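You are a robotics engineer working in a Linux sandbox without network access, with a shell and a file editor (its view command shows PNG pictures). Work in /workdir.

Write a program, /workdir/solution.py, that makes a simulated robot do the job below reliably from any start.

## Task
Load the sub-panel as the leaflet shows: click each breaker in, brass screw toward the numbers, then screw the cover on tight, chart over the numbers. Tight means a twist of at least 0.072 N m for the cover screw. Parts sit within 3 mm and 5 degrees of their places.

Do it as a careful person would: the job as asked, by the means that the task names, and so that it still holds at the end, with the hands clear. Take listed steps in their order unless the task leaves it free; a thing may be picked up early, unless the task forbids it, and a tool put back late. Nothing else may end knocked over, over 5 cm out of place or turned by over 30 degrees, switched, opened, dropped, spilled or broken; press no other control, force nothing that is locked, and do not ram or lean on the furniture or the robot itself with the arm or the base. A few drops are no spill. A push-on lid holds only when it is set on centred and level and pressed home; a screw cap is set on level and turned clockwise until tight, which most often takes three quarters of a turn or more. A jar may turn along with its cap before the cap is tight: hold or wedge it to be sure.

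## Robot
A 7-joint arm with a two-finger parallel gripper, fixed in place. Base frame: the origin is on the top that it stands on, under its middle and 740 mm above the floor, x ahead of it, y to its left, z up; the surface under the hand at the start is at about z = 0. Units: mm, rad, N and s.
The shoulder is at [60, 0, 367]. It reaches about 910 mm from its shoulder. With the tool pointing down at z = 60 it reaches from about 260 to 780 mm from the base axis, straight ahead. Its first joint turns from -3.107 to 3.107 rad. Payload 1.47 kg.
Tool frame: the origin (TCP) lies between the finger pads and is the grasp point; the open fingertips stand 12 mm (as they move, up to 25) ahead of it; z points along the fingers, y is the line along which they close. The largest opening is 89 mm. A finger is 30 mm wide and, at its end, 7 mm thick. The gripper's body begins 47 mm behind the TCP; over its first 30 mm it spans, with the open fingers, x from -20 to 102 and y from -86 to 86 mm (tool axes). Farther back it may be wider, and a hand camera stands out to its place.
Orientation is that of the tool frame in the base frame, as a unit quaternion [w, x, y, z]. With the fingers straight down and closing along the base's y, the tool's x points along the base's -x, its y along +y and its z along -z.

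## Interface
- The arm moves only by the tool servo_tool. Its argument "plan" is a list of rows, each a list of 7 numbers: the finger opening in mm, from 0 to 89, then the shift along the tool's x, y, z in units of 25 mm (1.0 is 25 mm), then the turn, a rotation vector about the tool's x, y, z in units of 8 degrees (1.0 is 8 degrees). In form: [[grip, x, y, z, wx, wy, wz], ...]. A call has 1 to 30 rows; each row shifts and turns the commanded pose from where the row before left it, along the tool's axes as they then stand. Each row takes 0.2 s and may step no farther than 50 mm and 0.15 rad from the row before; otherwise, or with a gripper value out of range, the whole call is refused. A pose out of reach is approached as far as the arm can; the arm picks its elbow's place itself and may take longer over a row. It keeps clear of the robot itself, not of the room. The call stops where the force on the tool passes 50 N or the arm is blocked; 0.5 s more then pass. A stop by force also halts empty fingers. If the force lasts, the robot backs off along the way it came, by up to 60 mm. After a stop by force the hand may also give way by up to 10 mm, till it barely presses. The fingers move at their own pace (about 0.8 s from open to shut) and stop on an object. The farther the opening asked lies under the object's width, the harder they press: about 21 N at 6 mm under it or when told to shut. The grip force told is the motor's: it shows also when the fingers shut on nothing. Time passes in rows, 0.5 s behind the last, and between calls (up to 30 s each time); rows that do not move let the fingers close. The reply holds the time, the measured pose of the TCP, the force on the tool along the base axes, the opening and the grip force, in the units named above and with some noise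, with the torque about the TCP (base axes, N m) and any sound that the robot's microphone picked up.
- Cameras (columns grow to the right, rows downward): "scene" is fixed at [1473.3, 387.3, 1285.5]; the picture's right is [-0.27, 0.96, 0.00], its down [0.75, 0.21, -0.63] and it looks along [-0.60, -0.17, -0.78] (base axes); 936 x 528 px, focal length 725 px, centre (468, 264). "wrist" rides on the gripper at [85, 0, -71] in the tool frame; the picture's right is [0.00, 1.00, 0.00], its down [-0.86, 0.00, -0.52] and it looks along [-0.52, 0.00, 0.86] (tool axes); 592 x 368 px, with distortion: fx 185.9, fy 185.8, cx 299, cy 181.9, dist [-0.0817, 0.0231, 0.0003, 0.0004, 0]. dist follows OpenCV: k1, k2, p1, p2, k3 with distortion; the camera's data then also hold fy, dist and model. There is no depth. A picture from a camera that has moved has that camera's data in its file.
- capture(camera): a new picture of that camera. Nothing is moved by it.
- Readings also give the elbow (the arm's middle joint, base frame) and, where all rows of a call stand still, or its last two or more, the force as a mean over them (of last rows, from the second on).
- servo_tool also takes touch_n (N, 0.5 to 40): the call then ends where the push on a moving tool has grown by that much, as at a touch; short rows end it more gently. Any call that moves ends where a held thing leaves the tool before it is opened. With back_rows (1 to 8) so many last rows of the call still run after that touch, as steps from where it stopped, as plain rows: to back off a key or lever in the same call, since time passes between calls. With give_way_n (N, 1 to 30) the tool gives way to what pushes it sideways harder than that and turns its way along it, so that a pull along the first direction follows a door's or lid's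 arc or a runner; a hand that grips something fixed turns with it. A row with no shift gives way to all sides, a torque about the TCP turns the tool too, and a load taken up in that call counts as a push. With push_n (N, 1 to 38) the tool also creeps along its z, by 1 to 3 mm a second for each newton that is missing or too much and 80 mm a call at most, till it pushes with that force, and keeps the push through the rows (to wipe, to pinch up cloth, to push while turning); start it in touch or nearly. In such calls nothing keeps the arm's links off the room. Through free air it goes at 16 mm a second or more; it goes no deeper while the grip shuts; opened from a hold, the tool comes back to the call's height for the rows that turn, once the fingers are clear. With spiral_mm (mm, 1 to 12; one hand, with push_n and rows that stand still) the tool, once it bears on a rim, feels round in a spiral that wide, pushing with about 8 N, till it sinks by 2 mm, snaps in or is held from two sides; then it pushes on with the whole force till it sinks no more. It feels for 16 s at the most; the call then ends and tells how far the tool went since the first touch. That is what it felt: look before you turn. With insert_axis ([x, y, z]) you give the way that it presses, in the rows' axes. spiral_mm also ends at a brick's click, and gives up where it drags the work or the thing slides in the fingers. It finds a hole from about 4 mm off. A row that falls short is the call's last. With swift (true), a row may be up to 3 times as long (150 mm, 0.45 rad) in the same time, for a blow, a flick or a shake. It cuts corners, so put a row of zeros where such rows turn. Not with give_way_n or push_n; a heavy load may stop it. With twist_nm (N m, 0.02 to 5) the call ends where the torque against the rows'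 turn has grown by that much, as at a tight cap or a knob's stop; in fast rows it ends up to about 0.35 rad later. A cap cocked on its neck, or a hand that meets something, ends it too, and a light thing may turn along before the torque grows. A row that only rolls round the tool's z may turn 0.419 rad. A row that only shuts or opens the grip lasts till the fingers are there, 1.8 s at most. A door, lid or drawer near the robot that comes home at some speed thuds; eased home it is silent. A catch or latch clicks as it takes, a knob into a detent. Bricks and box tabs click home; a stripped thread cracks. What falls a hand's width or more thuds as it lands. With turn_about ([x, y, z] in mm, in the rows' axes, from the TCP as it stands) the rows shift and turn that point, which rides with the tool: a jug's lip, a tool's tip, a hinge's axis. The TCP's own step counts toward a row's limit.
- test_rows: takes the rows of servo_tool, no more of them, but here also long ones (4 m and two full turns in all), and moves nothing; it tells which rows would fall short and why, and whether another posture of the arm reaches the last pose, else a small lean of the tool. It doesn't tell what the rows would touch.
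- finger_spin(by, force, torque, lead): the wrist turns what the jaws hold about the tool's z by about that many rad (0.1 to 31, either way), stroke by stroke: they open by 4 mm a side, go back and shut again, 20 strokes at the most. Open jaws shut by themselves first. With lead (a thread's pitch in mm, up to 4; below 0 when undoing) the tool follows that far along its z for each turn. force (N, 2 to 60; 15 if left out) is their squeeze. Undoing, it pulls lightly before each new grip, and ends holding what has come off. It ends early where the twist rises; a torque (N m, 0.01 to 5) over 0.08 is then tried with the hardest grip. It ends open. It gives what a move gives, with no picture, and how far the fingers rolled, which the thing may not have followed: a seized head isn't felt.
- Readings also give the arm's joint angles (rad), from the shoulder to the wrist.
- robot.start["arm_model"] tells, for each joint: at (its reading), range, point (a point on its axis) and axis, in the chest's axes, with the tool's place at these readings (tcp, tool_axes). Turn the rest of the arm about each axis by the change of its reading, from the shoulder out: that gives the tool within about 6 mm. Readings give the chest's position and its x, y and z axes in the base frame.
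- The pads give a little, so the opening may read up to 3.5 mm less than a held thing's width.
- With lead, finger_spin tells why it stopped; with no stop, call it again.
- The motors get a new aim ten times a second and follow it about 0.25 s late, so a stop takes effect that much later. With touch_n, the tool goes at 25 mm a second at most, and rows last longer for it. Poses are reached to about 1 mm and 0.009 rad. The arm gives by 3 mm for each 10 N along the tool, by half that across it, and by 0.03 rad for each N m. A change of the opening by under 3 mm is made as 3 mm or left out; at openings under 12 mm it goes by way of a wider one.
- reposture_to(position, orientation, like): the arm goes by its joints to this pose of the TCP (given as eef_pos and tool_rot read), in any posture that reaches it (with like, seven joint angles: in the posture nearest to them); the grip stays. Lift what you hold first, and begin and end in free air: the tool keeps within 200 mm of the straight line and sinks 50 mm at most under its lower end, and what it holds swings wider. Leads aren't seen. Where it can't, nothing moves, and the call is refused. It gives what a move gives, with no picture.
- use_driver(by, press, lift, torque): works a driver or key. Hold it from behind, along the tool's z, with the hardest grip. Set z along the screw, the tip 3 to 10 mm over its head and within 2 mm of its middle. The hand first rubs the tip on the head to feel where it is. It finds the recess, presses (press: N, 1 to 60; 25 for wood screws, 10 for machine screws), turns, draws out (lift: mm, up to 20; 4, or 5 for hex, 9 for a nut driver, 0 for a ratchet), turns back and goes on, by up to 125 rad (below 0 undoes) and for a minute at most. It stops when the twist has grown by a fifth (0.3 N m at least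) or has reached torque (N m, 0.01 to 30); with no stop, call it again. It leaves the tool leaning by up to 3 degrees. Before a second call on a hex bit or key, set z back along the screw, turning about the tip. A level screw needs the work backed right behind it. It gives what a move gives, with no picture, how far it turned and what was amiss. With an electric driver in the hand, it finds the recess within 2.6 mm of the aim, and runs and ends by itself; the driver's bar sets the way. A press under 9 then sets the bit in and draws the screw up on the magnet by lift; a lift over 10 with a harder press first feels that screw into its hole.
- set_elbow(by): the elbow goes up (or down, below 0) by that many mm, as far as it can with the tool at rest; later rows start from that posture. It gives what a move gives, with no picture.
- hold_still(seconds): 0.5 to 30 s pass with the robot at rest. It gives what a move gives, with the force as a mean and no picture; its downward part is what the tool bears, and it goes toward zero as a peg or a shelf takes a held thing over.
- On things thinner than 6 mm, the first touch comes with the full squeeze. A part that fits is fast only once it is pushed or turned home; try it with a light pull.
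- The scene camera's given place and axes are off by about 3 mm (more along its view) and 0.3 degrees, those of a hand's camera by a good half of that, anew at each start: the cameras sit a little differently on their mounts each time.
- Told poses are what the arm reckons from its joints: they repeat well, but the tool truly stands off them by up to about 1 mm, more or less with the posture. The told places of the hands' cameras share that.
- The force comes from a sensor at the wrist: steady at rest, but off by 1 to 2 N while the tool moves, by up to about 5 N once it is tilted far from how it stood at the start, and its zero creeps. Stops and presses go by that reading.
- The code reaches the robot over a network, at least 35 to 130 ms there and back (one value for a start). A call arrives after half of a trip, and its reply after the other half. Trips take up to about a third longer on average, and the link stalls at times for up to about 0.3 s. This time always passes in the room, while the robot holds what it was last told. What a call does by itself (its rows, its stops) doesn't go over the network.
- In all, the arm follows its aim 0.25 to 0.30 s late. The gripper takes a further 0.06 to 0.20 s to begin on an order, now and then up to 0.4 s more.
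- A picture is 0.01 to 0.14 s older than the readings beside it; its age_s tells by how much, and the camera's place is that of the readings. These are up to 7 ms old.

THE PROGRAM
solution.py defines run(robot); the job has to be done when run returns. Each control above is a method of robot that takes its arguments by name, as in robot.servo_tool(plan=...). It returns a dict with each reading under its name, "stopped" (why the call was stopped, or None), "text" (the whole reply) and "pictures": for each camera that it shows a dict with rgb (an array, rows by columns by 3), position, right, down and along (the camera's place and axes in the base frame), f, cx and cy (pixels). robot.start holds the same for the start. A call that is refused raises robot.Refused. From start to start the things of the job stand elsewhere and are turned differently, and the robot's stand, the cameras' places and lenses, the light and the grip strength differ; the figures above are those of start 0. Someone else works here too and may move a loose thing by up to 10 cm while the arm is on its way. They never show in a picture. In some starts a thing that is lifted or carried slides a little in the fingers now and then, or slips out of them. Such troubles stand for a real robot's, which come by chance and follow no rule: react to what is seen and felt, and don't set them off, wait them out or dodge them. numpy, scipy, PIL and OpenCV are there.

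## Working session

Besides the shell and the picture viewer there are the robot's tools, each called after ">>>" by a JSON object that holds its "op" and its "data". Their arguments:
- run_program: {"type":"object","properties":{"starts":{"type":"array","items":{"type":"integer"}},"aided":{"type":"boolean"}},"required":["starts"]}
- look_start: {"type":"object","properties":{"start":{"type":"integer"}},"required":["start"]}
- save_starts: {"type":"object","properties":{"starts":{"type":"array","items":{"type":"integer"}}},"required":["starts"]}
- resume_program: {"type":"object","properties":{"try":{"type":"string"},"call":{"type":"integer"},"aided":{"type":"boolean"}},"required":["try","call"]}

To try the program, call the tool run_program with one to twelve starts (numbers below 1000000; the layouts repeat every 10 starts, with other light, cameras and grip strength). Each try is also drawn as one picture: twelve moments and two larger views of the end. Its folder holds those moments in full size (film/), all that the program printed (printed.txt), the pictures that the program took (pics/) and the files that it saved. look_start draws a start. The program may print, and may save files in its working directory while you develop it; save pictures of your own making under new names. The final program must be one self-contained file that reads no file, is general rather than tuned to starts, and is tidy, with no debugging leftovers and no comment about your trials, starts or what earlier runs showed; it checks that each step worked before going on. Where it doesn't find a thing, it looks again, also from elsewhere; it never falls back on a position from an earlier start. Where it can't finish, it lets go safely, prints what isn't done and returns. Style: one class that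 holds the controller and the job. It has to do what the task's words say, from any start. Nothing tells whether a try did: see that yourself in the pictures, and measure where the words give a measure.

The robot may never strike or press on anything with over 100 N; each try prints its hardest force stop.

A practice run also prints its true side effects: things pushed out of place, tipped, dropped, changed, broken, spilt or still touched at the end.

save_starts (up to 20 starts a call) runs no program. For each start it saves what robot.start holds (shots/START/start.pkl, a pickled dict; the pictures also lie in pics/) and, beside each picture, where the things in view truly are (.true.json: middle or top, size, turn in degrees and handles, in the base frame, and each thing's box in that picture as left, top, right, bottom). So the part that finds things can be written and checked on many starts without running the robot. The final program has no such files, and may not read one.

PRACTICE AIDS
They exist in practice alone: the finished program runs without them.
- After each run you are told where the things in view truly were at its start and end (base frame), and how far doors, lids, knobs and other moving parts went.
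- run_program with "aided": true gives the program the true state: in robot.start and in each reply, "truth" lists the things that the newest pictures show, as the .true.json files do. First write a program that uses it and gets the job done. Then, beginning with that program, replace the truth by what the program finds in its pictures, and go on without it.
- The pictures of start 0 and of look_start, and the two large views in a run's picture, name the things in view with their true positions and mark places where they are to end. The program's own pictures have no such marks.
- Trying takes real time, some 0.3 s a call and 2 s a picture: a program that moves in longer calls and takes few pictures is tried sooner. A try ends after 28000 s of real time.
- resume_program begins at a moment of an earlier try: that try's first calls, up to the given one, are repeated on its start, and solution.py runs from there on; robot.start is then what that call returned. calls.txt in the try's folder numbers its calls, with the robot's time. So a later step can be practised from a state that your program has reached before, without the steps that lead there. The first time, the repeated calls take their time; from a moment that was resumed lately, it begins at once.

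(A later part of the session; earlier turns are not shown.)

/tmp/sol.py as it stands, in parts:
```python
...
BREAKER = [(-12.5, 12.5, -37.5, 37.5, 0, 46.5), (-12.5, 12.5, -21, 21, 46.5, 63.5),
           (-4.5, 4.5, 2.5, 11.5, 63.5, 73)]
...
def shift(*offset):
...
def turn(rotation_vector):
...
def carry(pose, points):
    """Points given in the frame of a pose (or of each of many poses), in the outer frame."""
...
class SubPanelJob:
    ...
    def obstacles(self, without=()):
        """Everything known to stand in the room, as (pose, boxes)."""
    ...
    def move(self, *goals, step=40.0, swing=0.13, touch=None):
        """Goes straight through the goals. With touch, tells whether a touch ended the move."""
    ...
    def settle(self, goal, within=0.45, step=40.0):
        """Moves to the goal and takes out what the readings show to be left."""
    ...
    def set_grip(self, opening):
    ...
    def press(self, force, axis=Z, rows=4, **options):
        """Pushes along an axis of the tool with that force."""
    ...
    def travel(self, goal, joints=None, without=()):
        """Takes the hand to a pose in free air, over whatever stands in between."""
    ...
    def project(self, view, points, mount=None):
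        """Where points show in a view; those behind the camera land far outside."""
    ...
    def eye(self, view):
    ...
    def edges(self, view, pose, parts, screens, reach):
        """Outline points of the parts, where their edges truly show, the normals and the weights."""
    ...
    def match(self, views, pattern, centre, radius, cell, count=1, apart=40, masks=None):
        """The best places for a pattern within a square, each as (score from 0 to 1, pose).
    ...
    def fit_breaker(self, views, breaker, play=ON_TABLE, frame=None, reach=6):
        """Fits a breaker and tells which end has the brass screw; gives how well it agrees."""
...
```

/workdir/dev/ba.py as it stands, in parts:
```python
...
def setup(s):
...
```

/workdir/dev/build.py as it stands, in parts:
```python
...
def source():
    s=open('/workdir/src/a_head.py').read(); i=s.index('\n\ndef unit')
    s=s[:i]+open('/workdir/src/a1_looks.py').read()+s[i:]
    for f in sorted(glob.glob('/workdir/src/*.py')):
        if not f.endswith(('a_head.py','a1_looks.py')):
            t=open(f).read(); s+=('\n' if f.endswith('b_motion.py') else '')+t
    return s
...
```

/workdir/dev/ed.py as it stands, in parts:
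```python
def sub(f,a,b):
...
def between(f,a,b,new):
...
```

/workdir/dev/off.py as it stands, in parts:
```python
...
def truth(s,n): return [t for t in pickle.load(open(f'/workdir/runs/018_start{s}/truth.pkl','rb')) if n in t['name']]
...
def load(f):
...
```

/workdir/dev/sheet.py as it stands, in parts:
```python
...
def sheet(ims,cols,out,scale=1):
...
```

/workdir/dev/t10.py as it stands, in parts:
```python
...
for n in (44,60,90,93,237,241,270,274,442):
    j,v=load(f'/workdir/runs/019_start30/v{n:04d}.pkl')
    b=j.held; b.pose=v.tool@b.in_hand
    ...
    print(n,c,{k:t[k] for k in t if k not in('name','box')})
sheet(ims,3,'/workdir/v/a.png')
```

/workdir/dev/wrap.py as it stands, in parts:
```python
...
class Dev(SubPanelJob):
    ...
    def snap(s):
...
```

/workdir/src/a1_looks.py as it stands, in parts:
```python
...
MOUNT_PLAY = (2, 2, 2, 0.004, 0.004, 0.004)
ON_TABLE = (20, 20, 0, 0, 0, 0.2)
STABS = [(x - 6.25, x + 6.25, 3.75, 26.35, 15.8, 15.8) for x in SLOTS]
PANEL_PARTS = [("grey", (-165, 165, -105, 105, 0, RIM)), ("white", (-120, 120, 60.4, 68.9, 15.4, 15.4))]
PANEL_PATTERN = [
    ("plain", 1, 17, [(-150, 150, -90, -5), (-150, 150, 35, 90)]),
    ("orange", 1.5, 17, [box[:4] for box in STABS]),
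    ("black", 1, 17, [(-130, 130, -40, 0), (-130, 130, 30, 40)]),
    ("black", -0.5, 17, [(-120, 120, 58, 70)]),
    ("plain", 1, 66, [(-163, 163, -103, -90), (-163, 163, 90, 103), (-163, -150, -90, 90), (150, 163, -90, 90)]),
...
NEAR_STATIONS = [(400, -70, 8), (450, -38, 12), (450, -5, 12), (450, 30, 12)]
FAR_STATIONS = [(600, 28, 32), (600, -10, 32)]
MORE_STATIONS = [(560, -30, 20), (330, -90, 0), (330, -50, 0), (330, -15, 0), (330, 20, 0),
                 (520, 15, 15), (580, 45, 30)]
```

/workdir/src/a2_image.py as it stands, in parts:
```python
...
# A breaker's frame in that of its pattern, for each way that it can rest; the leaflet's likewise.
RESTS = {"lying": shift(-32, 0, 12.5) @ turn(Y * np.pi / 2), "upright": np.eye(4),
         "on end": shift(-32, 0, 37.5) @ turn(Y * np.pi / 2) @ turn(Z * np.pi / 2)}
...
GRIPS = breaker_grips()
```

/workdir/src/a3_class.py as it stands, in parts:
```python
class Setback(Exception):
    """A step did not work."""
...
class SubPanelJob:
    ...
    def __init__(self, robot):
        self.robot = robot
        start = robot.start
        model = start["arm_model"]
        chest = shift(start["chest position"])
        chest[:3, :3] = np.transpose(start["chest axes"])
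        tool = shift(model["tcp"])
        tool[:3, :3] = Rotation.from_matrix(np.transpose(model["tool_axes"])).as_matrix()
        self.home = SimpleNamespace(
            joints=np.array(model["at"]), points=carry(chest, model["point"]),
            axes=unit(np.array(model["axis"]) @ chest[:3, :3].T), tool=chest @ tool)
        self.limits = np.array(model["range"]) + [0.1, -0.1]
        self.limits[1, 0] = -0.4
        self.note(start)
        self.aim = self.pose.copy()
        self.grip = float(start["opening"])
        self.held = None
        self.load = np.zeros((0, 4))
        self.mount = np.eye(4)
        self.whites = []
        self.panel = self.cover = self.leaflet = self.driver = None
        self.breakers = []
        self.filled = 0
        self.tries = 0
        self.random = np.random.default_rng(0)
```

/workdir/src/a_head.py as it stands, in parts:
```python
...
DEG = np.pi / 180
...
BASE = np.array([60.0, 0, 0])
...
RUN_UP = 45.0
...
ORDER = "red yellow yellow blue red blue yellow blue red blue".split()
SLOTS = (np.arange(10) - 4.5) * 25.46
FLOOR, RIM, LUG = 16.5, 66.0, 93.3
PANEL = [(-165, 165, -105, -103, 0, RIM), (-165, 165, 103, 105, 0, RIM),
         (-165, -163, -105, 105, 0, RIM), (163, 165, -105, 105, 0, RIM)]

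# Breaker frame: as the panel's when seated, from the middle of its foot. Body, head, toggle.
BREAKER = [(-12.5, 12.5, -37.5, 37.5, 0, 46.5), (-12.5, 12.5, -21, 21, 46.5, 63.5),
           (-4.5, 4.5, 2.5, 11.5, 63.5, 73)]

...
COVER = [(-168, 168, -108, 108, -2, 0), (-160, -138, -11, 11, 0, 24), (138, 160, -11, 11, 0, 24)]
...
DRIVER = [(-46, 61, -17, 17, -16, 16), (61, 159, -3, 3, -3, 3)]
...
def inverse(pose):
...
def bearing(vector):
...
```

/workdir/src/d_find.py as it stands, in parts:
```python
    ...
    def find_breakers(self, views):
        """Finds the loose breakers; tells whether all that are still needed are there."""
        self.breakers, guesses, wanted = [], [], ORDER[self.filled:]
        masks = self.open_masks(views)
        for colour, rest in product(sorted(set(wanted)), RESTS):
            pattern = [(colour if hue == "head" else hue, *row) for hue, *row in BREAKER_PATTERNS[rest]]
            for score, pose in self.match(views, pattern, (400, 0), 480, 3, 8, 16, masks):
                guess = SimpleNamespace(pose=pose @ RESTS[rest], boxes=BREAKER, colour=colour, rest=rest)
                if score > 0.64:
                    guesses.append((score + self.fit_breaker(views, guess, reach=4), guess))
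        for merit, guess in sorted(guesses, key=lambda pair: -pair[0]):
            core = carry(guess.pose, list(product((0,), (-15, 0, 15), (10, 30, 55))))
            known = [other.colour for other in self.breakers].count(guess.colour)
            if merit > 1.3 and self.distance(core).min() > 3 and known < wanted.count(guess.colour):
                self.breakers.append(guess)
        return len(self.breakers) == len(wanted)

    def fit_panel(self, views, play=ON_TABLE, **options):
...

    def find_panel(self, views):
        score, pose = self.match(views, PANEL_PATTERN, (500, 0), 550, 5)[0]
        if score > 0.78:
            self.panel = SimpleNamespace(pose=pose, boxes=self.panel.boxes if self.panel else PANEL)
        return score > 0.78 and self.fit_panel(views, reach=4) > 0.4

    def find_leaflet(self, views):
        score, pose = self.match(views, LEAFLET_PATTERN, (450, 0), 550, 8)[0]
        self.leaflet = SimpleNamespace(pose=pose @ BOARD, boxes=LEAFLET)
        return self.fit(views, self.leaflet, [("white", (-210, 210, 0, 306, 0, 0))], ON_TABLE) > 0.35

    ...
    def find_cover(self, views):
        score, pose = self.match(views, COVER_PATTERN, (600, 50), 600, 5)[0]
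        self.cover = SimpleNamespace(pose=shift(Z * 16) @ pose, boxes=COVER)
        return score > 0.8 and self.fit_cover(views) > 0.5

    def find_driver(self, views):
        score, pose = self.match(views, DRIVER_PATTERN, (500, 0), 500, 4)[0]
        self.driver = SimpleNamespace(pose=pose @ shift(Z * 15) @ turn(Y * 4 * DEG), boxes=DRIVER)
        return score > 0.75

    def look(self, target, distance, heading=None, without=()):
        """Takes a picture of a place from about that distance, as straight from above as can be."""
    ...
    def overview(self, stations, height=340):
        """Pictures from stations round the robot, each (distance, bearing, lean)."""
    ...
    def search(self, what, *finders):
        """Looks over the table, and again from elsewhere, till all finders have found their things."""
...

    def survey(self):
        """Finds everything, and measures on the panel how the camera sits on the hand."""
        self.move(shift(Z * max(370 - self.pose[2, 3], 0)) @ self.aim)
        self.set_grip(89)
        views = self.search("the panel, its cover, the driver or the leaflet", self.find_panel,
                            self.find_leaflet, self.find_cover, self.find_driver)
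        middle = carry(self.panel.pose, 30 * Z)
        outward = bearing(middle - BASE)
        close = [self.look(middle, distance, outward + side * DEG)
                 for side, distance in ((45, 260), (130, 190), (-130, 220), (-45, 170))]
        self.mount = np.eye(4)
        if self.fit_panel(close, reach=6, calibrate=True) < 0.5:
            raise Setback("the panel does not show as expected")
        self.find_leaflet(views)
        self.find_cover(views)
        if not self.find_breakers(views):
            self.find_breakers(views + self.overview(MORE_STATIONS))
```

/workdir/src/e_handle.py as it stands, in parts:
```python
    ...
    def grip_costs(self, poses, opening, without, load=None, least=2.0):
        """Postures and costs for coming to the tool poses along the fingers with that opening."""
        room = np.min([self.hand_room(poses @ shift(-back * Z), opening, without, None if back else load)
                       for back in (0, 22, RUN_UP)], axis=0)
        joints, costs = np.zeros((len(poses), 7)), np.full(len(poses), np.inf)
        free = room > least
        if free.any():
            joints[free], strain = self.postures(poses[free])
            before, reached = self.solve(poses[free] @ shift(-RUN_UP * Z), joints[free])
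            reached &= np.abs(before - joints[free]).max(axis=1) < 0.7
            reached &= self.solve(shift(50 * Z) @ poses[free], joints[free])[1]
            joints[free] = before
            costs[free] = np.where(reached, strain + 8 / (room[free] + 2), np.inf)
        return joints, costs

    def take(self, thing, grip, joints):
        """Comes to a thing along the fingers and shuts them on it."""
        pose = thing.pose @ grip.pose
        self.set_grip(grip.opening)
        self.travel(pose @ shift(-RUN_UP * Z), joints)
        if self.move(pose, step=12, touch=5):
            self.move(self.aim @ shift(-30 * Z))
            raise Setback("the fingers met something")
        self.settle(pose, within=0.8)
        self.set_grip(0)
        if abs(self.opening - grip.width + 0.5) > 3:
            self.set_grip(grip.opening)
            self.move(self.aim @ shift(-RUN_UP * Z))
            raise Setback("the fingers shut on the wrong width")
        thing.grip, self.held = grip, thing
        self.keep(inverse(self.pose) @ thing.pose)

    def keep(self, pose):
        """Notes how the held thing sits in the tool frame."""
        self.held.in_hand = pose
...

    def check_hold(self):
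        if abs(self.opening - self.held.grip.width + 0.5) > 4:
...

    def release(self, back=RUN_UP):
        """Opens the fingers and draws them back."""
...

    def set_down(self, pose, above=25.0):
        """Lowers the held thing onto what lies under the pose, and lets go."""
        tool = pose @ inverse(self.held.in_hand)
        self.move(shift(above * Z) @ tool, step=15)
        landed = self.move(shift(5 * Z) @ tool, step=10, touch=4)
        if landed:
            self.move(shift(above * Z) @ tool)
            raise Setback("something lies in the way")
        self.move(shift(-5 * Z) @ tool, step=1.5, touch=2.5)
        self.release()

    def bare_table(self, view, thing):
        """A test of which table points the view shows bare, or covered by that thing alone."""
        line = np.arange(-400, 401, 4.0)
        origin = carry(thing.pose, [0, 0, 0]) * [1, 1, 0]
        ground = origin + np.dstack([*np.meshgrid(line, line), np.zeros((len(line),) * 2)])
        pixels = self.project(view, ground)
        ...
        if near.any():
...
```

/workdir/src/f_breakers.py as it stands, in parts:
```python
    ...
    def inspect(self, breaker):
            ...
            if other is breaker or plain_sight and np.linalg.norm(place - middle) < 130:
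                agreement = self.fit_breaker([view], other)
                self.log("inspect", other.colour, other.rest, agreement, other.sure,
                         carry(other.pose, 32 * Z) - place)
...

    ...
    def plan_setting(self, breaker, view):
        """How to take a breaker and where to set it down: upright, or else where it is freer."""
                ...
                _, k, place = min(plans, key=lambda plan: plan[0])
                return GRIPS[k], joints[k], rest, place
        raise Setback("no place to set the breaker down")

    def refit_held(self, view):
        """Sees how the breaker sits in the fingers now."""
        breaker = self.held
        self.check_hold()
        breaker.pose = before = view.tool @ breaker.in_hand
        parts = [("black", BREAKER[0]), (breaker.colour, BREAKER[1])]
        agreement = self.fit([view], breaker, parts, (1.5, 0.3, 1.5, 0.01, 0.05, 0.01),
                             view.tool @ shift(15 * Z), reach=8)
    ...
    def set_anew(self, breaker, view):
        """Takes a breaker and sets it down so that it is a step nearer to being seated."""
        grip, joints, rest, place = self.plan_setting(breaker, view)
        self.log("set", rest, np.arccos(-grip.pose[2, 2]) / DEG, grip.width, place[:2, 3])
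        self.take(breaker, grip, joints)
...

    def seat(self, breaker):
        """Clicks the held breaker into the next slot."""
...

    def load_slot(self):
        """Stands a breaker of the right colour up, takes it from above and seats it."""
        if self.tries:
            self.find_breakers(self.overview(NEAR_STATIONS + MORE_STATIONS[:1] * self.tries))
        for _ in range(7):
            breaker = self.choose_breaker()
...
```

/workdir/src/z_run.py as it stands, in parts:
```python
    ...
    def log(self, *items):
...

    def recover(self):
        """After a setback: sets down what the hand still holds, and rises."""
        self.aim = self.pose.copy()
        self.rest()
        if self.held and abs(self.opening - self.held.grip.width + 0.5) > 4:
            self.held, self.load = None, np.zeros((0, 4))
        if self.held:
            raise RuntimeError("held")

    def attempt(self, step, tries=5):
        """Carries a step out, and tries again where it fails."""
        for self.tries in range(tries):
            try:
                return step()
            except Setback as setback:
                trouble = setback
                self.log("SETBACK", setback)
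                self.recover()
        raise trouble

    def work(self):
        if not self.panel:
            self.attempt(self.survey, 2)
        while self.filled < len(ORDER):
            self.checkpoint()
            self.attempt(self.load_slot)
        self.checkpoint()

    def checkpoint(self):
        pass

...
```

```bash
cd /workdir/runs/020_start30; cat log.txt | cut -c1-200; cut -c1-330 trace.txt; cd ../../dev; cat > sh.py <<'E'
from off import *
import sys
fs=sys.argv[2:]; ims=[]
for f in fs:
    d=pickle.load(open(f,'rb')); im=np.ascontiguousarray(cv2.imdecode(d['pic']['rgb'],1)); cv2.putText(im,f[-9:-4],(2,12),0,0.45,(255,0,255),1); ims.append(im)
sheet(ims,int(sys.argv[1]),'/workdir/v/a.png',scale=min(2,1700/592/int(sys.argv[1])))
E
python3 sh.py 2 ../runs/020_start30/v*.pkl
```

```text
464 t705 inspect blue lying 0.96 0.35 [-0.53 -0.34  0.  ]
469 t712 [[  0.75  -0.39  -0.53 452.6 ]
 [ -0.32  -0.92   0.22 208.22]
 [ -0.57   0.    -0.82  27.19]
 [  0.     0.     0.     1.  ]] [5.53]
470 t714 True [  1.19   0.66 -13.17]
473 t717 True [  1.28   0.16 -12.87]
476 t718 END 9.71 1.94
462 reposture_to {} t=703.6 eef_pos=[455.1, 263.5, 107.2] ft_force=[-1.0, 1.7, -0.4] torque=[-0.22, -0.12, 0.03] opening=56.4
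463 hold_still {'seconds': 0.5} t=704.7 eef_pos=[455.3, 263.3, 106.7] ft_force=[-0.5, 0.8, -0.2] torque=[-0.1, -0.07, 0.02] opening=56.4
464 capture {'camera': 'wrist'}
465 servo_tool {'plan': (1, [0.0, 0.0, 0.0], 86.0)} t=706.6 eef_pos=[455.1, 263.4, 106.7] ft_force=[-0.6, 0.8, -0.2] torque=[-0.09, -0.08, 0.03] opening=86.3
466 reposture_to {} t=709.8 eef_pos=[476.4, 197.9, 104.3] ft_force=[-0.2, 0.5, 0.0] torque=[-0.04, -0.03, 0.06] opening=86.3
467 servo_tool {'plan': (1, [22.9, -0.0, 32.8], 86.0)} t=710.7 eef_pos=[475.9, 197.5, 63.7] ft_force=[-0.2, 0.8, -0.3] torque=[-0.06, -0.02, 0.07] opening=86.3
468 hold_still {'seconds': 0.5} t=711.8 eef_pos=[476.1, 197.7, 64.2] ft_force=[-0.2, 0.7, -0.3] torque=[-0.04, -0.01, 0.06] opening=86.3
469 capture {'camera': 'wrist'}
470 servo_tool {'plan': (4, [-0.0, 0.0, 45.0], 86.0), 'touch_n': 5} t=714.3 eef_pos=[460.2, 204.3, 37.3] ft_force=[1.2, -0.7, -0.1] torque=[-0.01, 0.0, 0.0] opening=86.3 stopped=stopped in row 4: the force on the tool changed by as much as was asked; the commanded pose now lies on the row's line, as far along as the tool got
471 hold_still {'seconds': 0.5} t=715.4 eef_pos=[460.3, 204.9, 38.0] ft_force=[3.0, -1.1, -1.8] torque=[0.05, 0.19, 0.06] opening=86.3
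472 capture {'camera': 'wrist'}
473 servo_tool {'plan': (7, [-1.2, -0.7, 13.2], 86.0), 'touch_n': 5} t=716.9 eef_pos=[460.3, 204.8, 37.0] ft_force=[2.1, -0.4, -0.7] torque=[0.02, 0.08, 0.08] opening=86.3 stopped=stopped in row 4: the force on the tool changed by as much as was asked; the commanded pose now lies on the row's line, as far along as the tool got
474 hold_still {'seconds': 0.5} t=717.9 eef_pos=[460.5, 204.8, 37.7] ft_force=[3.6, -1.0, -1.9] torque=[0.08, 0.22, 0.1] opening=86.3
475 capture {'camera': 'wrist'}
476 capture {'camera': 'scene'}
```

View /workdir/v/a.png

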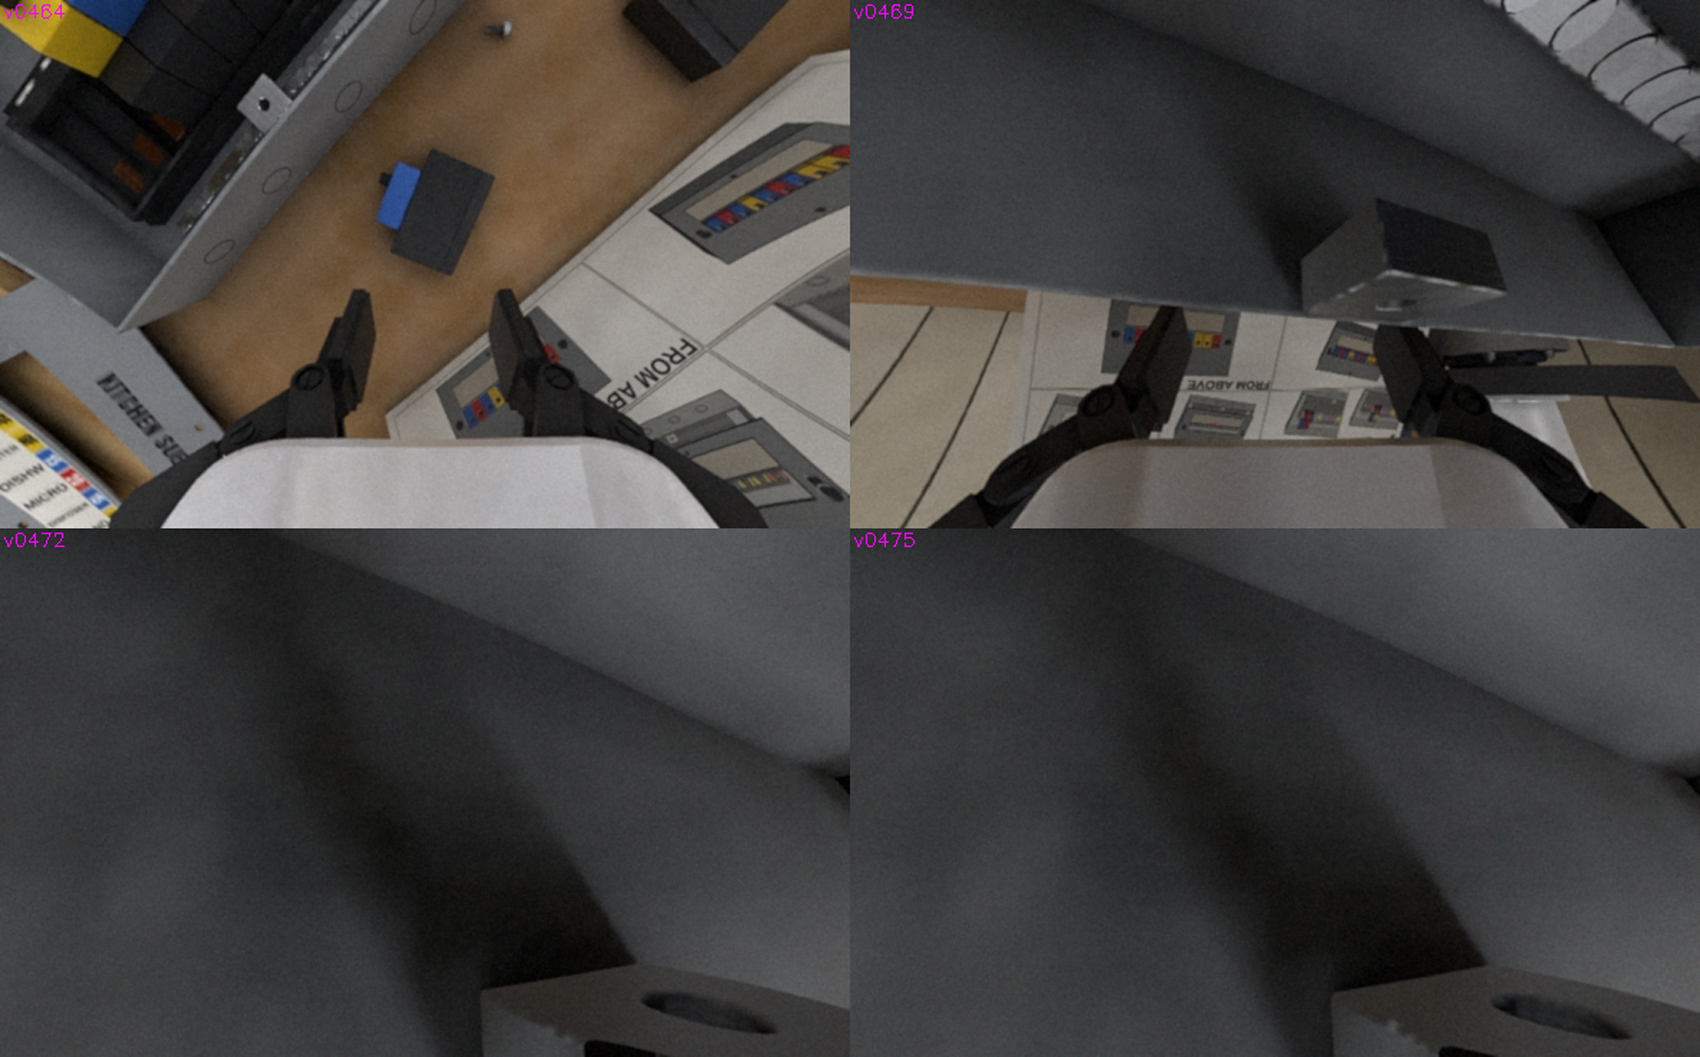

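```bash
cd /workdir/dev; cat > t11.py <<'E'
from off import *
from scipy.optimize import least_squares
R='/workdir/runs/019_start30/'
held=[load(R+f'v{n:04d}.pkl') for n in (44,60,90,119,167,183,221,237,270,306,322,373,422,438)]
free=[load(R+f'v{n:04d}.pkl') for n in (35,52,110,127,153,175,208,229,262,314,346,365,412,430)]
def boxes(p): return [(-p[0],p[0],-p[1],p[1],p[2],p[3]),(-p[4],p[4],-p[5],p[5],p[3],p[6])]
p0=np.array([12.5,37.5,0,46.5,12.5,21,63.5])
data=[]
for j,v in held:
    b=j.held; b.pose=v.tool@b.in_hand; data.append((j,v,b,True))
for j,v in free:
    b=min(j.breakers,key=lambda b:np.linalg.norm(j.project(v,carry(b.pose,32*Z))-[299,150])); j.fit_breaker([v],b); data.append((j,v,b,False))
p=p0.copy()
for it in range(3):
    M=[]
    for j,v,b,h in data:
        B=boxes(p); ms=[]
        for k,(paint,box) in enumerate(zip(('black',b.colour),B)):
            l,f,n,w=j.edges(v,b.pose,[(paint,box)],j.obstacles([b])+[(b.pose,B+[BREAKER[2]])],4)
            bx=np.reshape(box,(3,2)); ms.append(((l-bx[:,0])/(bx[:,1]-bx[:,0]),f,n,w))
        M.append(ms)
    def res(x):
        r=[]
        for i,((j,v,b,h),ms) in enumerate(zip(data,M)):
            e=x[7+3*i:10+3*i]
            pose=b.pose@shift(e) if h else shift(b.pose[:3,3])@shift(e[0],e[1],0)@turn(Z*e[2]/40)@shift(-b.pose[:3,3])@b.pose
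            for box,(u,f,n,w) in zip(boxes(x),ms):
                bx=np.reshape(box,(3,2)); r.append(((j.project(v,carry(pose,bx[:,0]+u*(bx[:,1]-bx[:,0])))-f)*n).sum(1)*w)
            r.append(e*(2 if h else .1))
        return np.concatenate(r)
    s=least_squares(res,np.r_[p,np.zeros(3*len(data))],loss='cauchy',f_scale=.5); p=s.x[:7]
    print(p,np.median(abs(s.fun)))
print(s.x[7:].reshape(-1,3)[:14].T)
E
python3 t11.py
```

```text
[11.68 37.56 -0.21 45.96 12.44 21.19 62.91] 0.2326937256231926
[11.65 37.57 -0.21 45.99 12.43 21.19 62.92] 0.2275833460504007
[11.66 37.57 -0.21 45.99 12.44 21.18 62.93] 0.22686816746757438
[[-2.24  1.14  1.55  0.02 -1.28 -1.14 -1.47  1.54  1.36 -2.35  1.63  1.23 -0.56  1.05]
 [ 0.    0.28  0.19  0.   -0.4  -1.01  0.   -0.53  1.43  0.    0.88  0.71 -0.82  0.17]
 [-3.18 -0.09 -0.19  0.05  0.08  0.01 -3.23  0.02 -0.08 -4.46 -0.08 -0.14  0.86 -0.02]]
```

```bash
cd /workdir/dev; cat plan.py | cut -c1-260; python3 - <<'E'
from off import *
for s in range(20,30):
    T=pickle.load(open(f'/workdir/runs/018_start{s}/truth.pkl','rb'))
    print(s,[(t['name'][:9],[int(c) for c in t['centre'][:2]],int(t['yaw'])) for t in T if 'breaker' not in t['name']])
ims=[cv2.resize(cv2.imread(glob.glob(f'/workdir/shots/{s}/pics/*scene.png')[0])[...,::-1][60:528,150:900],None,fx=.6,fy=.6,interpolation=cv2.INTER_AREA) for s in range(10)]
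sheet(ims,4,'/workdir/v/a.png')
E
```

```text
import sys,pickle,json,glob; sys.path.insert(0,'dev')
from cam import *
ims=[]
for s in range(10):
    st=pickle.load(open(f'shots/{s}/start.pkl','rb')); c=Cam(st['pictures']['scene'])
    res=2.2; xr=(-50,1100); yr=(-600,750)
    im=c.ortho([0,0,10],[1,0,0],[0,1,0],xr,yr,res,0)
    px=lambda p:(int((p[0]-xr[0])/res),int((yr[1]-p[1])/res))
    for r in (200,714,790): cv2.circle(im,px((60,0)),int(r/res),(0,255,0),1)
    for f in glob.glob(f'shots/{s}/pics/*scene.true.json'):
        for t in json.load(open(f))['things']:
            if 'panel' in t['name'] or 'leaf' in t['name']:
                ex,ey=fr(t['yaw']); P=[px(np.array(t['centre'])+ex*a*t['size'][0]/2+ey*b*t['size'][1]/2) for a,b in ((1,1),(1,-1),(-1,-1),(-1,1))]
                cv2.polylines(im,[np.array(P)],True,(255,0,255),1)
                if 'cover' in t['name']: print(s,t['centre'],t['yaw'],t['tilt'])
    cv2.putText(im,str(s),(5,25),0,1,(0,255,255),2); ims.append(im[:,20:])
cv2.imwrite('v/a.png',np.vstack([np.hstack(ims[:4]),np.hstack(ims[4:8]),np.hstack(ims[8:]+[ims[0]*0]*2)]))
20 [('grey sub-', [605, 89], 45), ('sub-panel', [741, 437], 119), ('cover scr', [436, -345], -75), ('cross scr', [727, -30], 51), ('leaflet', [277, 314], 43), ('cover scr', [408, 82], 0)]
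21 [('grey sub-', [576, 122], 45), ('sub-panel', [741, 464], 154), ('cross scr', [661, -36], 42), ('leaflet', [278, 366], 42), ('cover scr', [227, 121], 38), ('cover scr', [260, -248], -46)]
22 [('grey sub-', [534, -184], 95), ('sub-panel', [895, -140], -66), ('cover scr', [76, -205], -54), ('cover scr', [29, -321], 131), ('cross scr', [473, -404], 7), ('leaflet', [379, 129], 0)]
23 [('grey sub-', [605, 18], 45), ('sub-panel', [812, 270], -58), ('cross scr', [753, -54], 41), ('leaflet', [319, 293], 46), ('cover scr', [360, -275], 46), ('cover scr', [397, 5], -72)]
24 [('grey sub-', [573, 119], 44), ('sub-panel', [756, 476], 44), ('cross scr', [699, 13], 55), ('leaflet', [347, 430], 50), ('cover scr', [323, 156], -24), ('cover scr', [320, -161], 163)]
25 [('grey sub-', [605, 18], 45), ('sub-panel', [749, 326], -46), ('cross scr', [682, -121], 38), ('leaflet', [318, 260], 41), ('cover scr', [413, 87], -174), ('cover scr', [180, -256], -9)]
26 [('grey sub-', [603, 31], 43), ('sub-panel', [792, 365], 153), ('cover scr', [325, -375], 61), ('cross scr', [700, -116], 59), ('leaflet', [320, 269], 41), ('cover scr', [314, -174], 130)]
27 [('grey sub-', [600, 30], 42), ('sub-panel', [833, 232], 131), ('cross scr', [673, -111], 42), ('leaflet', [305, 271], 46), ('cover scr', [413, 58], -159), ('cover scr', [333, -363], -164)]
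28 [('grey sub-', [614, 119], -44), ('sub-panel', [817, 369], -69), ('cover scr', [532, -163], 178), ('cross scr', [700, -100], 41), ('leaflet', [291, 239], 49), ('cover scr', [345, 104], -150)]
29 [('grey sub-', [534, 88], 45), ('sub-panel', [795, 377], 123), ('cross scr', [659, -26], 53), ('leaflet', [311, 388], 42), ('cover scr', [391, -201], 32), ('cover scr', [220, -209], -87)]
```

View /workdir/v/a.png

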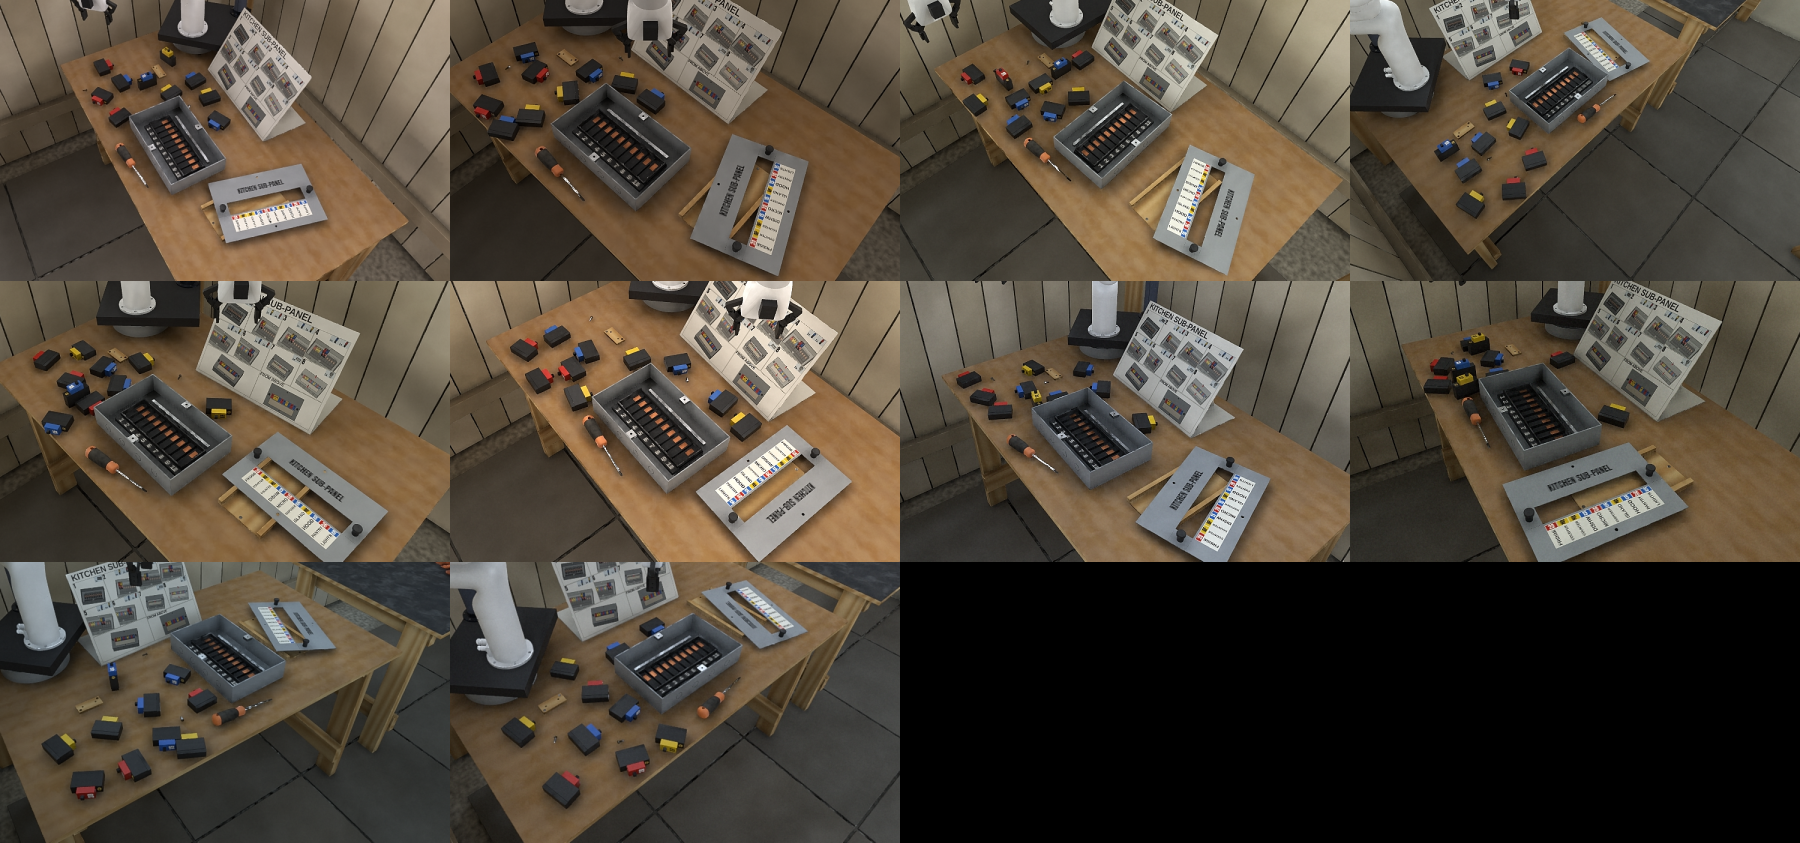

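```bash
cd /workdir/dev; cat > e1.py <<'E'
from ed import *
sub('a_head.py','FLOOR, RIM, LUG = 16.5, 66.0, 93.3','FLOOR, RIM, LUG = 17.0, 66.0, 93.3')
sub('a_head.py','''(163, 165, -105, 105, 0, RIM)]''','''(163, 165, -105, 105, 0, RIM), (-165, 165, -105, 105, 0, 15),
         (-11, 11, -105, -82, 40, RIM), (-11, 11, 82, 105, 40, RIM)]''')
sub('a_head.py','''[(-12.5, 12.5, -37.5, 37.5, 0, 46.5), (-12.5, 12.5, -21, 21, 46.5, 63.5),
           (-4.5, 4.5, 2.5, 11.5, 63.5, 73)]''','''[(-12, 12, -37.5, 37.5, 0, 46), (-12.3, 12.3, -21, 21, 46, 63), (-4.5, 4.5, 2.5, 11.5, 63, 73)]''')
sub('a2_image.py','shift(-32, 0, 12.5) @','shift(-32, 0, 12.2) @')
sub('a1_looks.py','''    ("orange", 1.5, 17, [box[:4] for box in STABS]),
''','')
between('d_find.py','    def find_panel','    def find_leaflet','''    def find_panel(self, views):
        slots = [("orange", 0.15, 17, [stab[:4]]) for stab in STABS[self.filled:]] + [
            (colour, 0.25, 80, [(x - 10, x + 10, -19, 19)]) for colour, x in zip(ORDER, SLOTS[:self.filled])]
        score, pose = self.match(views, PANEL_PATTERN + slots, (500, 0), 550, 5)[0]
        self.log("find panel", score)
        if score > 0.75:
            self.panel = SimpleNamespace(pose=pose, boxes=self.panel.boxes if self.panel else PANEL)
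        return score > 0.75 and self.fit_panel(views, reach=4) > 0.4

''')
between('d_find.py','    def survey',None,'''    def survey(self):
        """Finds everything, and measures on the panel how the camera sits on the hand."""
        self.move(shift(Z * max(370 - self.pose[2, 3], 0)) @ self.aim)
        self.set_grip(89)
        views = self.search("the panel, its cover, the driver or the leaflet", self.find_panel,
                            self.find_leaflet, self.find_cover, self.find_driver)
        middle = carry(self.panel.pose, 30 * Z)
        outward = bearing(middle - BASE)
        close = [self.look(middle, distance, outward + side * DEG)
                 for side, distance in ((45, 260), (130, 190), (-130, 220), (-45, 170))]
        self.mount = np.eye(4)
        if self.fit_panel(close, reach=6, calibrate=True) < 0.5:
            raise Setback("the panel does not show as expected")
        self.find_leaflet(views)
        self.find_cover(views)
        if not self.find_breakers(views):
            self.find_breakers(views + self.overview(MORE_STATIONS))

    def look_again(self):
        """After a setback, when things may lie elsewhere: finds them anew."""
        self.set_grip(89)
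        views = self.overview(NEAR_STATIONS + FAR_STATIONS)
        for thing, fitter, finder in ((self.panel, self.fit_panel, self.find_panel),
                                      (self.cover, self.fit_cover, self.find_cover)):
            before = thing.pose
            agreement = fitter(views, reach=3)
            self.log("again", agreement, (inverse(before) @ thing.pose)[:3, 3])
            if agreement < 0.6 or np.linalg.norm(thing.pose[:3, 3] - before[:3, 3]) < 2:
                thing.pose = before
            if agreement < 0.6:
                finder(views)
        self.find_driver(views)
        if not self.find_breakers(views):
            self.find_breakers(views + self.overview(MORE_STATIONS))
        self.log("breakers", len(self.breakers), "of", len(ORDER) - self.filled)
''')
sub('d_find.py','''        self.cover = SimpleNamespace(pose=shift(Z * 16) @ pose, boxes=COVER)
''','''        if score > 0.8:
            self.cover = SimpleNamespace(pose=shift(Z * 16) @ pose, boxes=COVER)
''')
sub('d_find.py','''        self.driver = SimpleNamespace(pose=pose @ shift(Z * 15) @ turn(Y * 4 * DEG), boxes=DRIVER)
''','''        if score > 0.75:
            self.driver = SimpleNamespace(pose=pose @ shift(Z * 15) @ turn(Y * 4 * DEG), boxes=DRIVER)
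''')
sub('d_find.py','''                if score > 0.64:
                    guesses.append((score + self.fit_breaker(views, guess, reach=4), guess))
''','''                if score > 0.64:
                    agreement = self.fit_breaker(views, guess, reach=4)
                    if agreement < 0.6 and score > 0.72:
                        guess.pose = pose @ RESTS[rest]
                        agreement = self.fit_breaker(views, guess, ASKEW, shift(carry(guess.pose, 32 * Z))) - 0.1
                    guesses.append((score + agreement, guess))
''')
sub('a1_looks.py','ON_TABLE = (20, 20, 0, 0, 0, 0.2)\n','ON_TABLE = (20, 20, 0, 0, 0, 0.2)\nASKEW = (20, 20, 10, 0.3, 0.3, 0.2)\n')
sub('a3_class.py','''        self.tries = 0
''','''        self.tries = 0
        self.shunned = []
''')
between('e_handle.py','        free = room > least','        if free.any','''        free = room > least
        for pose in self.shunned:
            free &= np.abs(inverse(pose) @ poses - np.eye(4))[:, :3].max(axis=1) @ [50, 50, 50, 1] > 30
''')
between('e_handle.py','    def take','    def keep','''    def take(self, thing, grip, joints):
        """Comes to a thing along the fingers and shuts them on it."""
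        pose = thing.pose @ grip.pose
        self.set_grip(grip.opening)
        self.travel(pose @ shift(-RUN_UP * Z), joints)
        if self.move(pose, step=12, touch=5):
            self.shunned = self.shunned[-1:] + [pose]
            raise Setback("the fingers met something")
        self.settle(pose, within=0.8)
        self.set_grip(0)
        if abs(self.opening - grip.width + 0.5) > 3:
            self.set_grip(grip.opening)
            raise Setback("the fingers shut on the wrong width")
        thing.grip, thing.origin, self.held = grip, thing.pose, thing
        self.keep(inverse(self.pose) @ thing.pose)

''')
between('e_handle.py','    def check_hold','    def release','''    def holding(self):
        return self.held is not None and abs(self.opening - self.held.grip.width + 0.5) < 4

''')
between('e_handle.py','    def set_down','    def bare_table','''    def set_down(self, pose, above=25.0):
        """Lowers the held thing onto what lies under the pose, and lets go."""
        tool = pose @ inverse(self.held.in_hand)
        self.move(shift(above * Z) @ tool, step=15)
        if self.move(shift(10 * Z) @ tool, step=10, touch=4):
            raise Setback("something lies in the way")
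        self.move(shift(-5 * Z) @ tool, step=1.5, touch=2.5)
        self.release()

    def put_back(self):
        """Takes the held thing back to where it came from."""
        self.move(shift(max(160 - self.pose[2, 3], 0) * Z) @ self.aim, step=15)
        self.travel(shift(35 * Z) @ self.held.origin @ inverse(self.held.in_hand))
        self.set_down(self.held.origin)

''')
sub('f_breakers.py','''        self.check_hold()
''','''        if not self.holding():
            raise Setback("the breaker has slipped out")
''')
sub('f_breakers.py','(1.5, 0.3, 1.5, 0.01, 0.05, 0.01)','(0.6, 0.3, 2.5, 0.01, 0.015, 0.005)')
sub('f_breakers.py','''                agreement = self.fit_breaker([view], other)
''','''                askew = np.abs(other.pose[2, :3]).max() < 0.999
                agreement = self.fit_breaker([view], other, *((ASKEW, shift(place)) if askew else ()))
''')
sub('f_breakers.py','''                return GRIPS[k], joints[k], rest, place
        raise Setback("no place to set the breaker down")
''','''                return GRIPS[k], joints[k], rest, place
        return None
''')
sub('f_breakers.py','''        grip, joints, rest, place = self.plan_setting(breaker, view)
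''','''        plan = self.plan_setting(breaker, view) or self.plan_setting(
            breaker, self.look(carry(breaker.pose, 32 * Z), 380))
        if not plan:
            raise Setback("no place to set the breaker down")
        grip, joints, rest, place = plan
''')
between('f_breakers.py','    def seat','    def load_slot','''    def clicks_in(self):
        """Pushes the held breaker home; tells whether it clicked or withstands a light pull."""
        for force in (28, 36):
            if "snap" in str(self.press(force, rows=8).get("heard")):
                return True
            self.aim = self.pose.copy()
            self.move(self.aim)
            if self.move(shift(5 * Z) @ self.aim, step=1, touch=5):
                return True
            self.move(shift(-10 * Z) @ self.aim, step=1.5, touch=4)
        return False

    def seat(self, breaker):
        """Clicks the held breaker into the next slot."""
        def over(height, aside=0.0):
            return self.panel.pose @ shift(SLOTS[self.filled] + aside, 0, FLOOR + height) @ inverse(breaker.in_hand)

        self.move(shift(50 * Z) @ self.aim, step=15)
        self.travel(over(100, 3))
        view = self.snap()
        self.refit_held(view)
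        before = self.panel.pose
        agreement = self.fit_panel([view], (3, 3, 0, 0, 0, 0.02), reach=5)
        self.log("panel", agreement, (inverse(before) @ self.panel.pose)[:2, 3])
        if agreement < 0.35:
            raise Setback("the panel is not where it was")
        self.move(over(80, 3))
        if self.move(over(24, 3), step=10, touch=5):
            raise Setback("the breaker met something over its slot")
        self.settle(over(20))
        self.move(over(-3), step=1.5, touch=4)
        self.log("touch", (inverse(over(0)) @ self.pose)[:3, 3])
        if self.pose[2, 3] - over(0)[2, 3] > 11:
            self.press(10, spiral_mm=3)
            self.log("spiral", (inverse(over(0)) @ self.pose)[:3, 3], self.reply.get("heard"))
            self.aim = self.pose.copy()
            self.move(self.aim)
        if not self.clicks_in():
            raise Setback("the breaker did not click in")
        self.log("push", (inverse(over(0)) @ self.pose)[:3, 3], self.reply["ft_force"], self.reply.get("heard"))
        self.aim = self.pose.copy()
        self.move(self.aim)
        self.breakers = [other for other in self.breakers if other is not breaker]
        self.panel.boxes = self.panel.boxes + [
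            tuple(np.add(box, np.repeat([SLOTS[self.filled], 0, FLOOR], 2))) for box in BREAKER]
        self.filled += 1
        self.release(70)

''')
sub('f_breakers.py','''        if self.tries:
            self.find_breakers(self.overview(NEAR_STATIONS + MORE_STATIONS[:1] * self.tries))
''','')
between('z_run.py','    def recover','    def work','''    def recover(self):
        """After a setback: takes back what the hand still holds, and draws the hand clear."""
        self.aim = self.pose.copy()
        self.rest()
        if self.holding():
            try:
                return self.put_back()
            except Setback:
                if self.holding():
                    self.move(shift(-self.pose[2, 3] * Z) @ self.aim, step=4, touch=4)
                    return self.release()
        self.held, self.load = None, np.zeros((0, 4))
        if self.pose[2, 3] < 130:
            self.move(self.aim @ shift(-RUN_UP * Z), step=15)

    def attempt(self, step, tries=6):
        """Carries a step out; where it fails, looks at things afresh and tries again."""
        for self.tries in range(tries):
            try:
                if self.tries:
                    self.recover()
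                    if self.panel:
                        self.look_again()
                return step()
            except Setback as setback:
                trouble = setback
                self.log("SETBACK", setback)
        raise trouble

''')
E
python3 e1.py; cat t8.py; python3 build.py
```

```text
from off import *
from ba import setup,big
for s in (25,28,29):
    j,V,P=setup(s); j.reply={'t':0}; j.find_leaflet(V); j.find_cover(V); j.find_driver(V); j.find_breakers(V); B=views(j,s,'brk*')+V; out=[]; t0=time.time()
    while j.filled<10:
        o='';bad=False
        for k in range(7):
            try:
                b=j.choose_breaker(); v=min(B,key=lambda v:np.linalg.norm(j.eye(v)-b.pose[:3,3]*[1,1,0]-[0,0,250])); o+=b.colour[0]+b.rest[0]
                if b.colour==ORDER[j.filled] and np.isfinite(j.pick_costs(b,GRIPS[:2])[1].min()): break
                old=b.pose; g,q,rest,pl=j.plan_setting(b,v); o+='>%d/%d>'%(np.arccos(-g.pose[2,2])/DEG+.5,g.width); b.pose,b.rest=pl,rest
            except Setback as e:
                b=[x for x in j.breakers if x.colour==ORDER[j.filled]][0]; o+=' FAIL %s %s'%(b.pose[:2,3].round(),e); bad=True; break
        if bad or k>1 or '/75' in o or '/25' in o: out.append(o)
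        j.breakers=[x for x in j.breakers if x is not b]; j.filled+=1
    print(s,' | '.join(out),'%.0fs'%(time.time()-t0))
```

```bash
cd /workdir/dev; cat > t12.py <<'E'
from off import *
from ba import setup,big
for s in map(int,sys.argv[1:]):
    t0=time.time();j,V,P=setup(s); j.reply={'t':0}; j.find_leaflet(V); j.find_cover(V); j.find_driver(V); ok=j.find_breakers(V)
    T=np.array([t['centre'] for t in truth(s,'breaker')])
    print(s,ok,[('%.1f'%np.linalg.norm(T-carry(b.pose,36.5*Z),axis=1).min())+('*' if np.abs(b.pose[2,:3]).max()<.999 else '') for b in j.breakers],'%.0f'%(time.time()-t0))
E
sed -n 1,14p ba.py | cut -c1-200; (python3 t12.py 20 21 22 23 24 > /tmp/o1 &  python3 t12.py 25 26 27 28 29 > /tmp/o2; wait); cat /tmp/o1 /tmp/o2
```

```text
from off import *
def adjust(cases,make,g0,names,play,cal,iters=3,reach=2.5):
    """cases: list of (job,views,thing); make(g)->parts"""
    g=np.array(g0,float)
    for it in range(iters):
        H=np.eye(len(g))*1e-2; b=np.zeros(len(g)); rr=[]
        for j,V,th in cases:
            parts=make(g); j.fit(V,th,parts,play,reach=3,calibrate=cal)
            A=[];B=[];R=[];W=[]
            for v in V:
                for k,(paint,box) in enumerate(parts):
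                    l,f,n,w=j.edges(v,th.pose,[(paint,box)],j.obstacles([th])+[(th.pose,th.boxes)],reach) if len(outline([(paint,box)],carry(inverse(th.pose),j.eye(v)),5)[0]) else [[]]*4
                    if not len(l): continue
                    bx=np.reshape(box,(3,2)); fr=(l-bx[:,0])/np.maximum(bx[:,1]-bx[:,0],1e-9)
20 True ['1.2', '0.7', '0.9', '0.8', '1.3', '2.0', '0.6', '1.3', '0.7', '1.6'] 10
21 True ['1.3', '0.9', '1.7', '2.2', '0.8', '1.2', '0.7', '0.4', '1.1', '1.3'] 10
22 True ['0.6', '1.3', '1.4', '2.9', '1.9', '1.9', '1.0', '0.8', '0.6', '1.5'] 10
23 True ['0.3', '1.9', '0.9', '0.8', '1.1', '0.4', '1.9', '1.1', '1.1', '0.8'] 10
24 True ['0.5', '1.4', '0.8', '1.1', '1.6', '1.8', '0.9', '1.9', '2.3', '0.8'] 11
25 True ['2.1', '1.5', '1.8', '3.1', '1.8', '2.1', '2.7', '2.5', '1.4', '2.4'] 9
26 True ['1.8', '1.0', '0.3', '1.3', '1.3', '1.0', '0.9', '1.9', '0.7', '0.8'] 10
27 True ['3.1', '1.9', '2.0', '0.9', '1.4', '2.0', '1.8', '1.8', '1.6', '1.6'] 10
28 True ['2.8', '1.4', '0.8', '2.0', '1.7', '1.9', '1.2', '3.2', '1.8', '1.2'] 9
29 True ['2.5', '1.9', '1.7', '1.5', '2.0', '1.3', '1.9', '2.0', '2.8', '2.8'] 10
```

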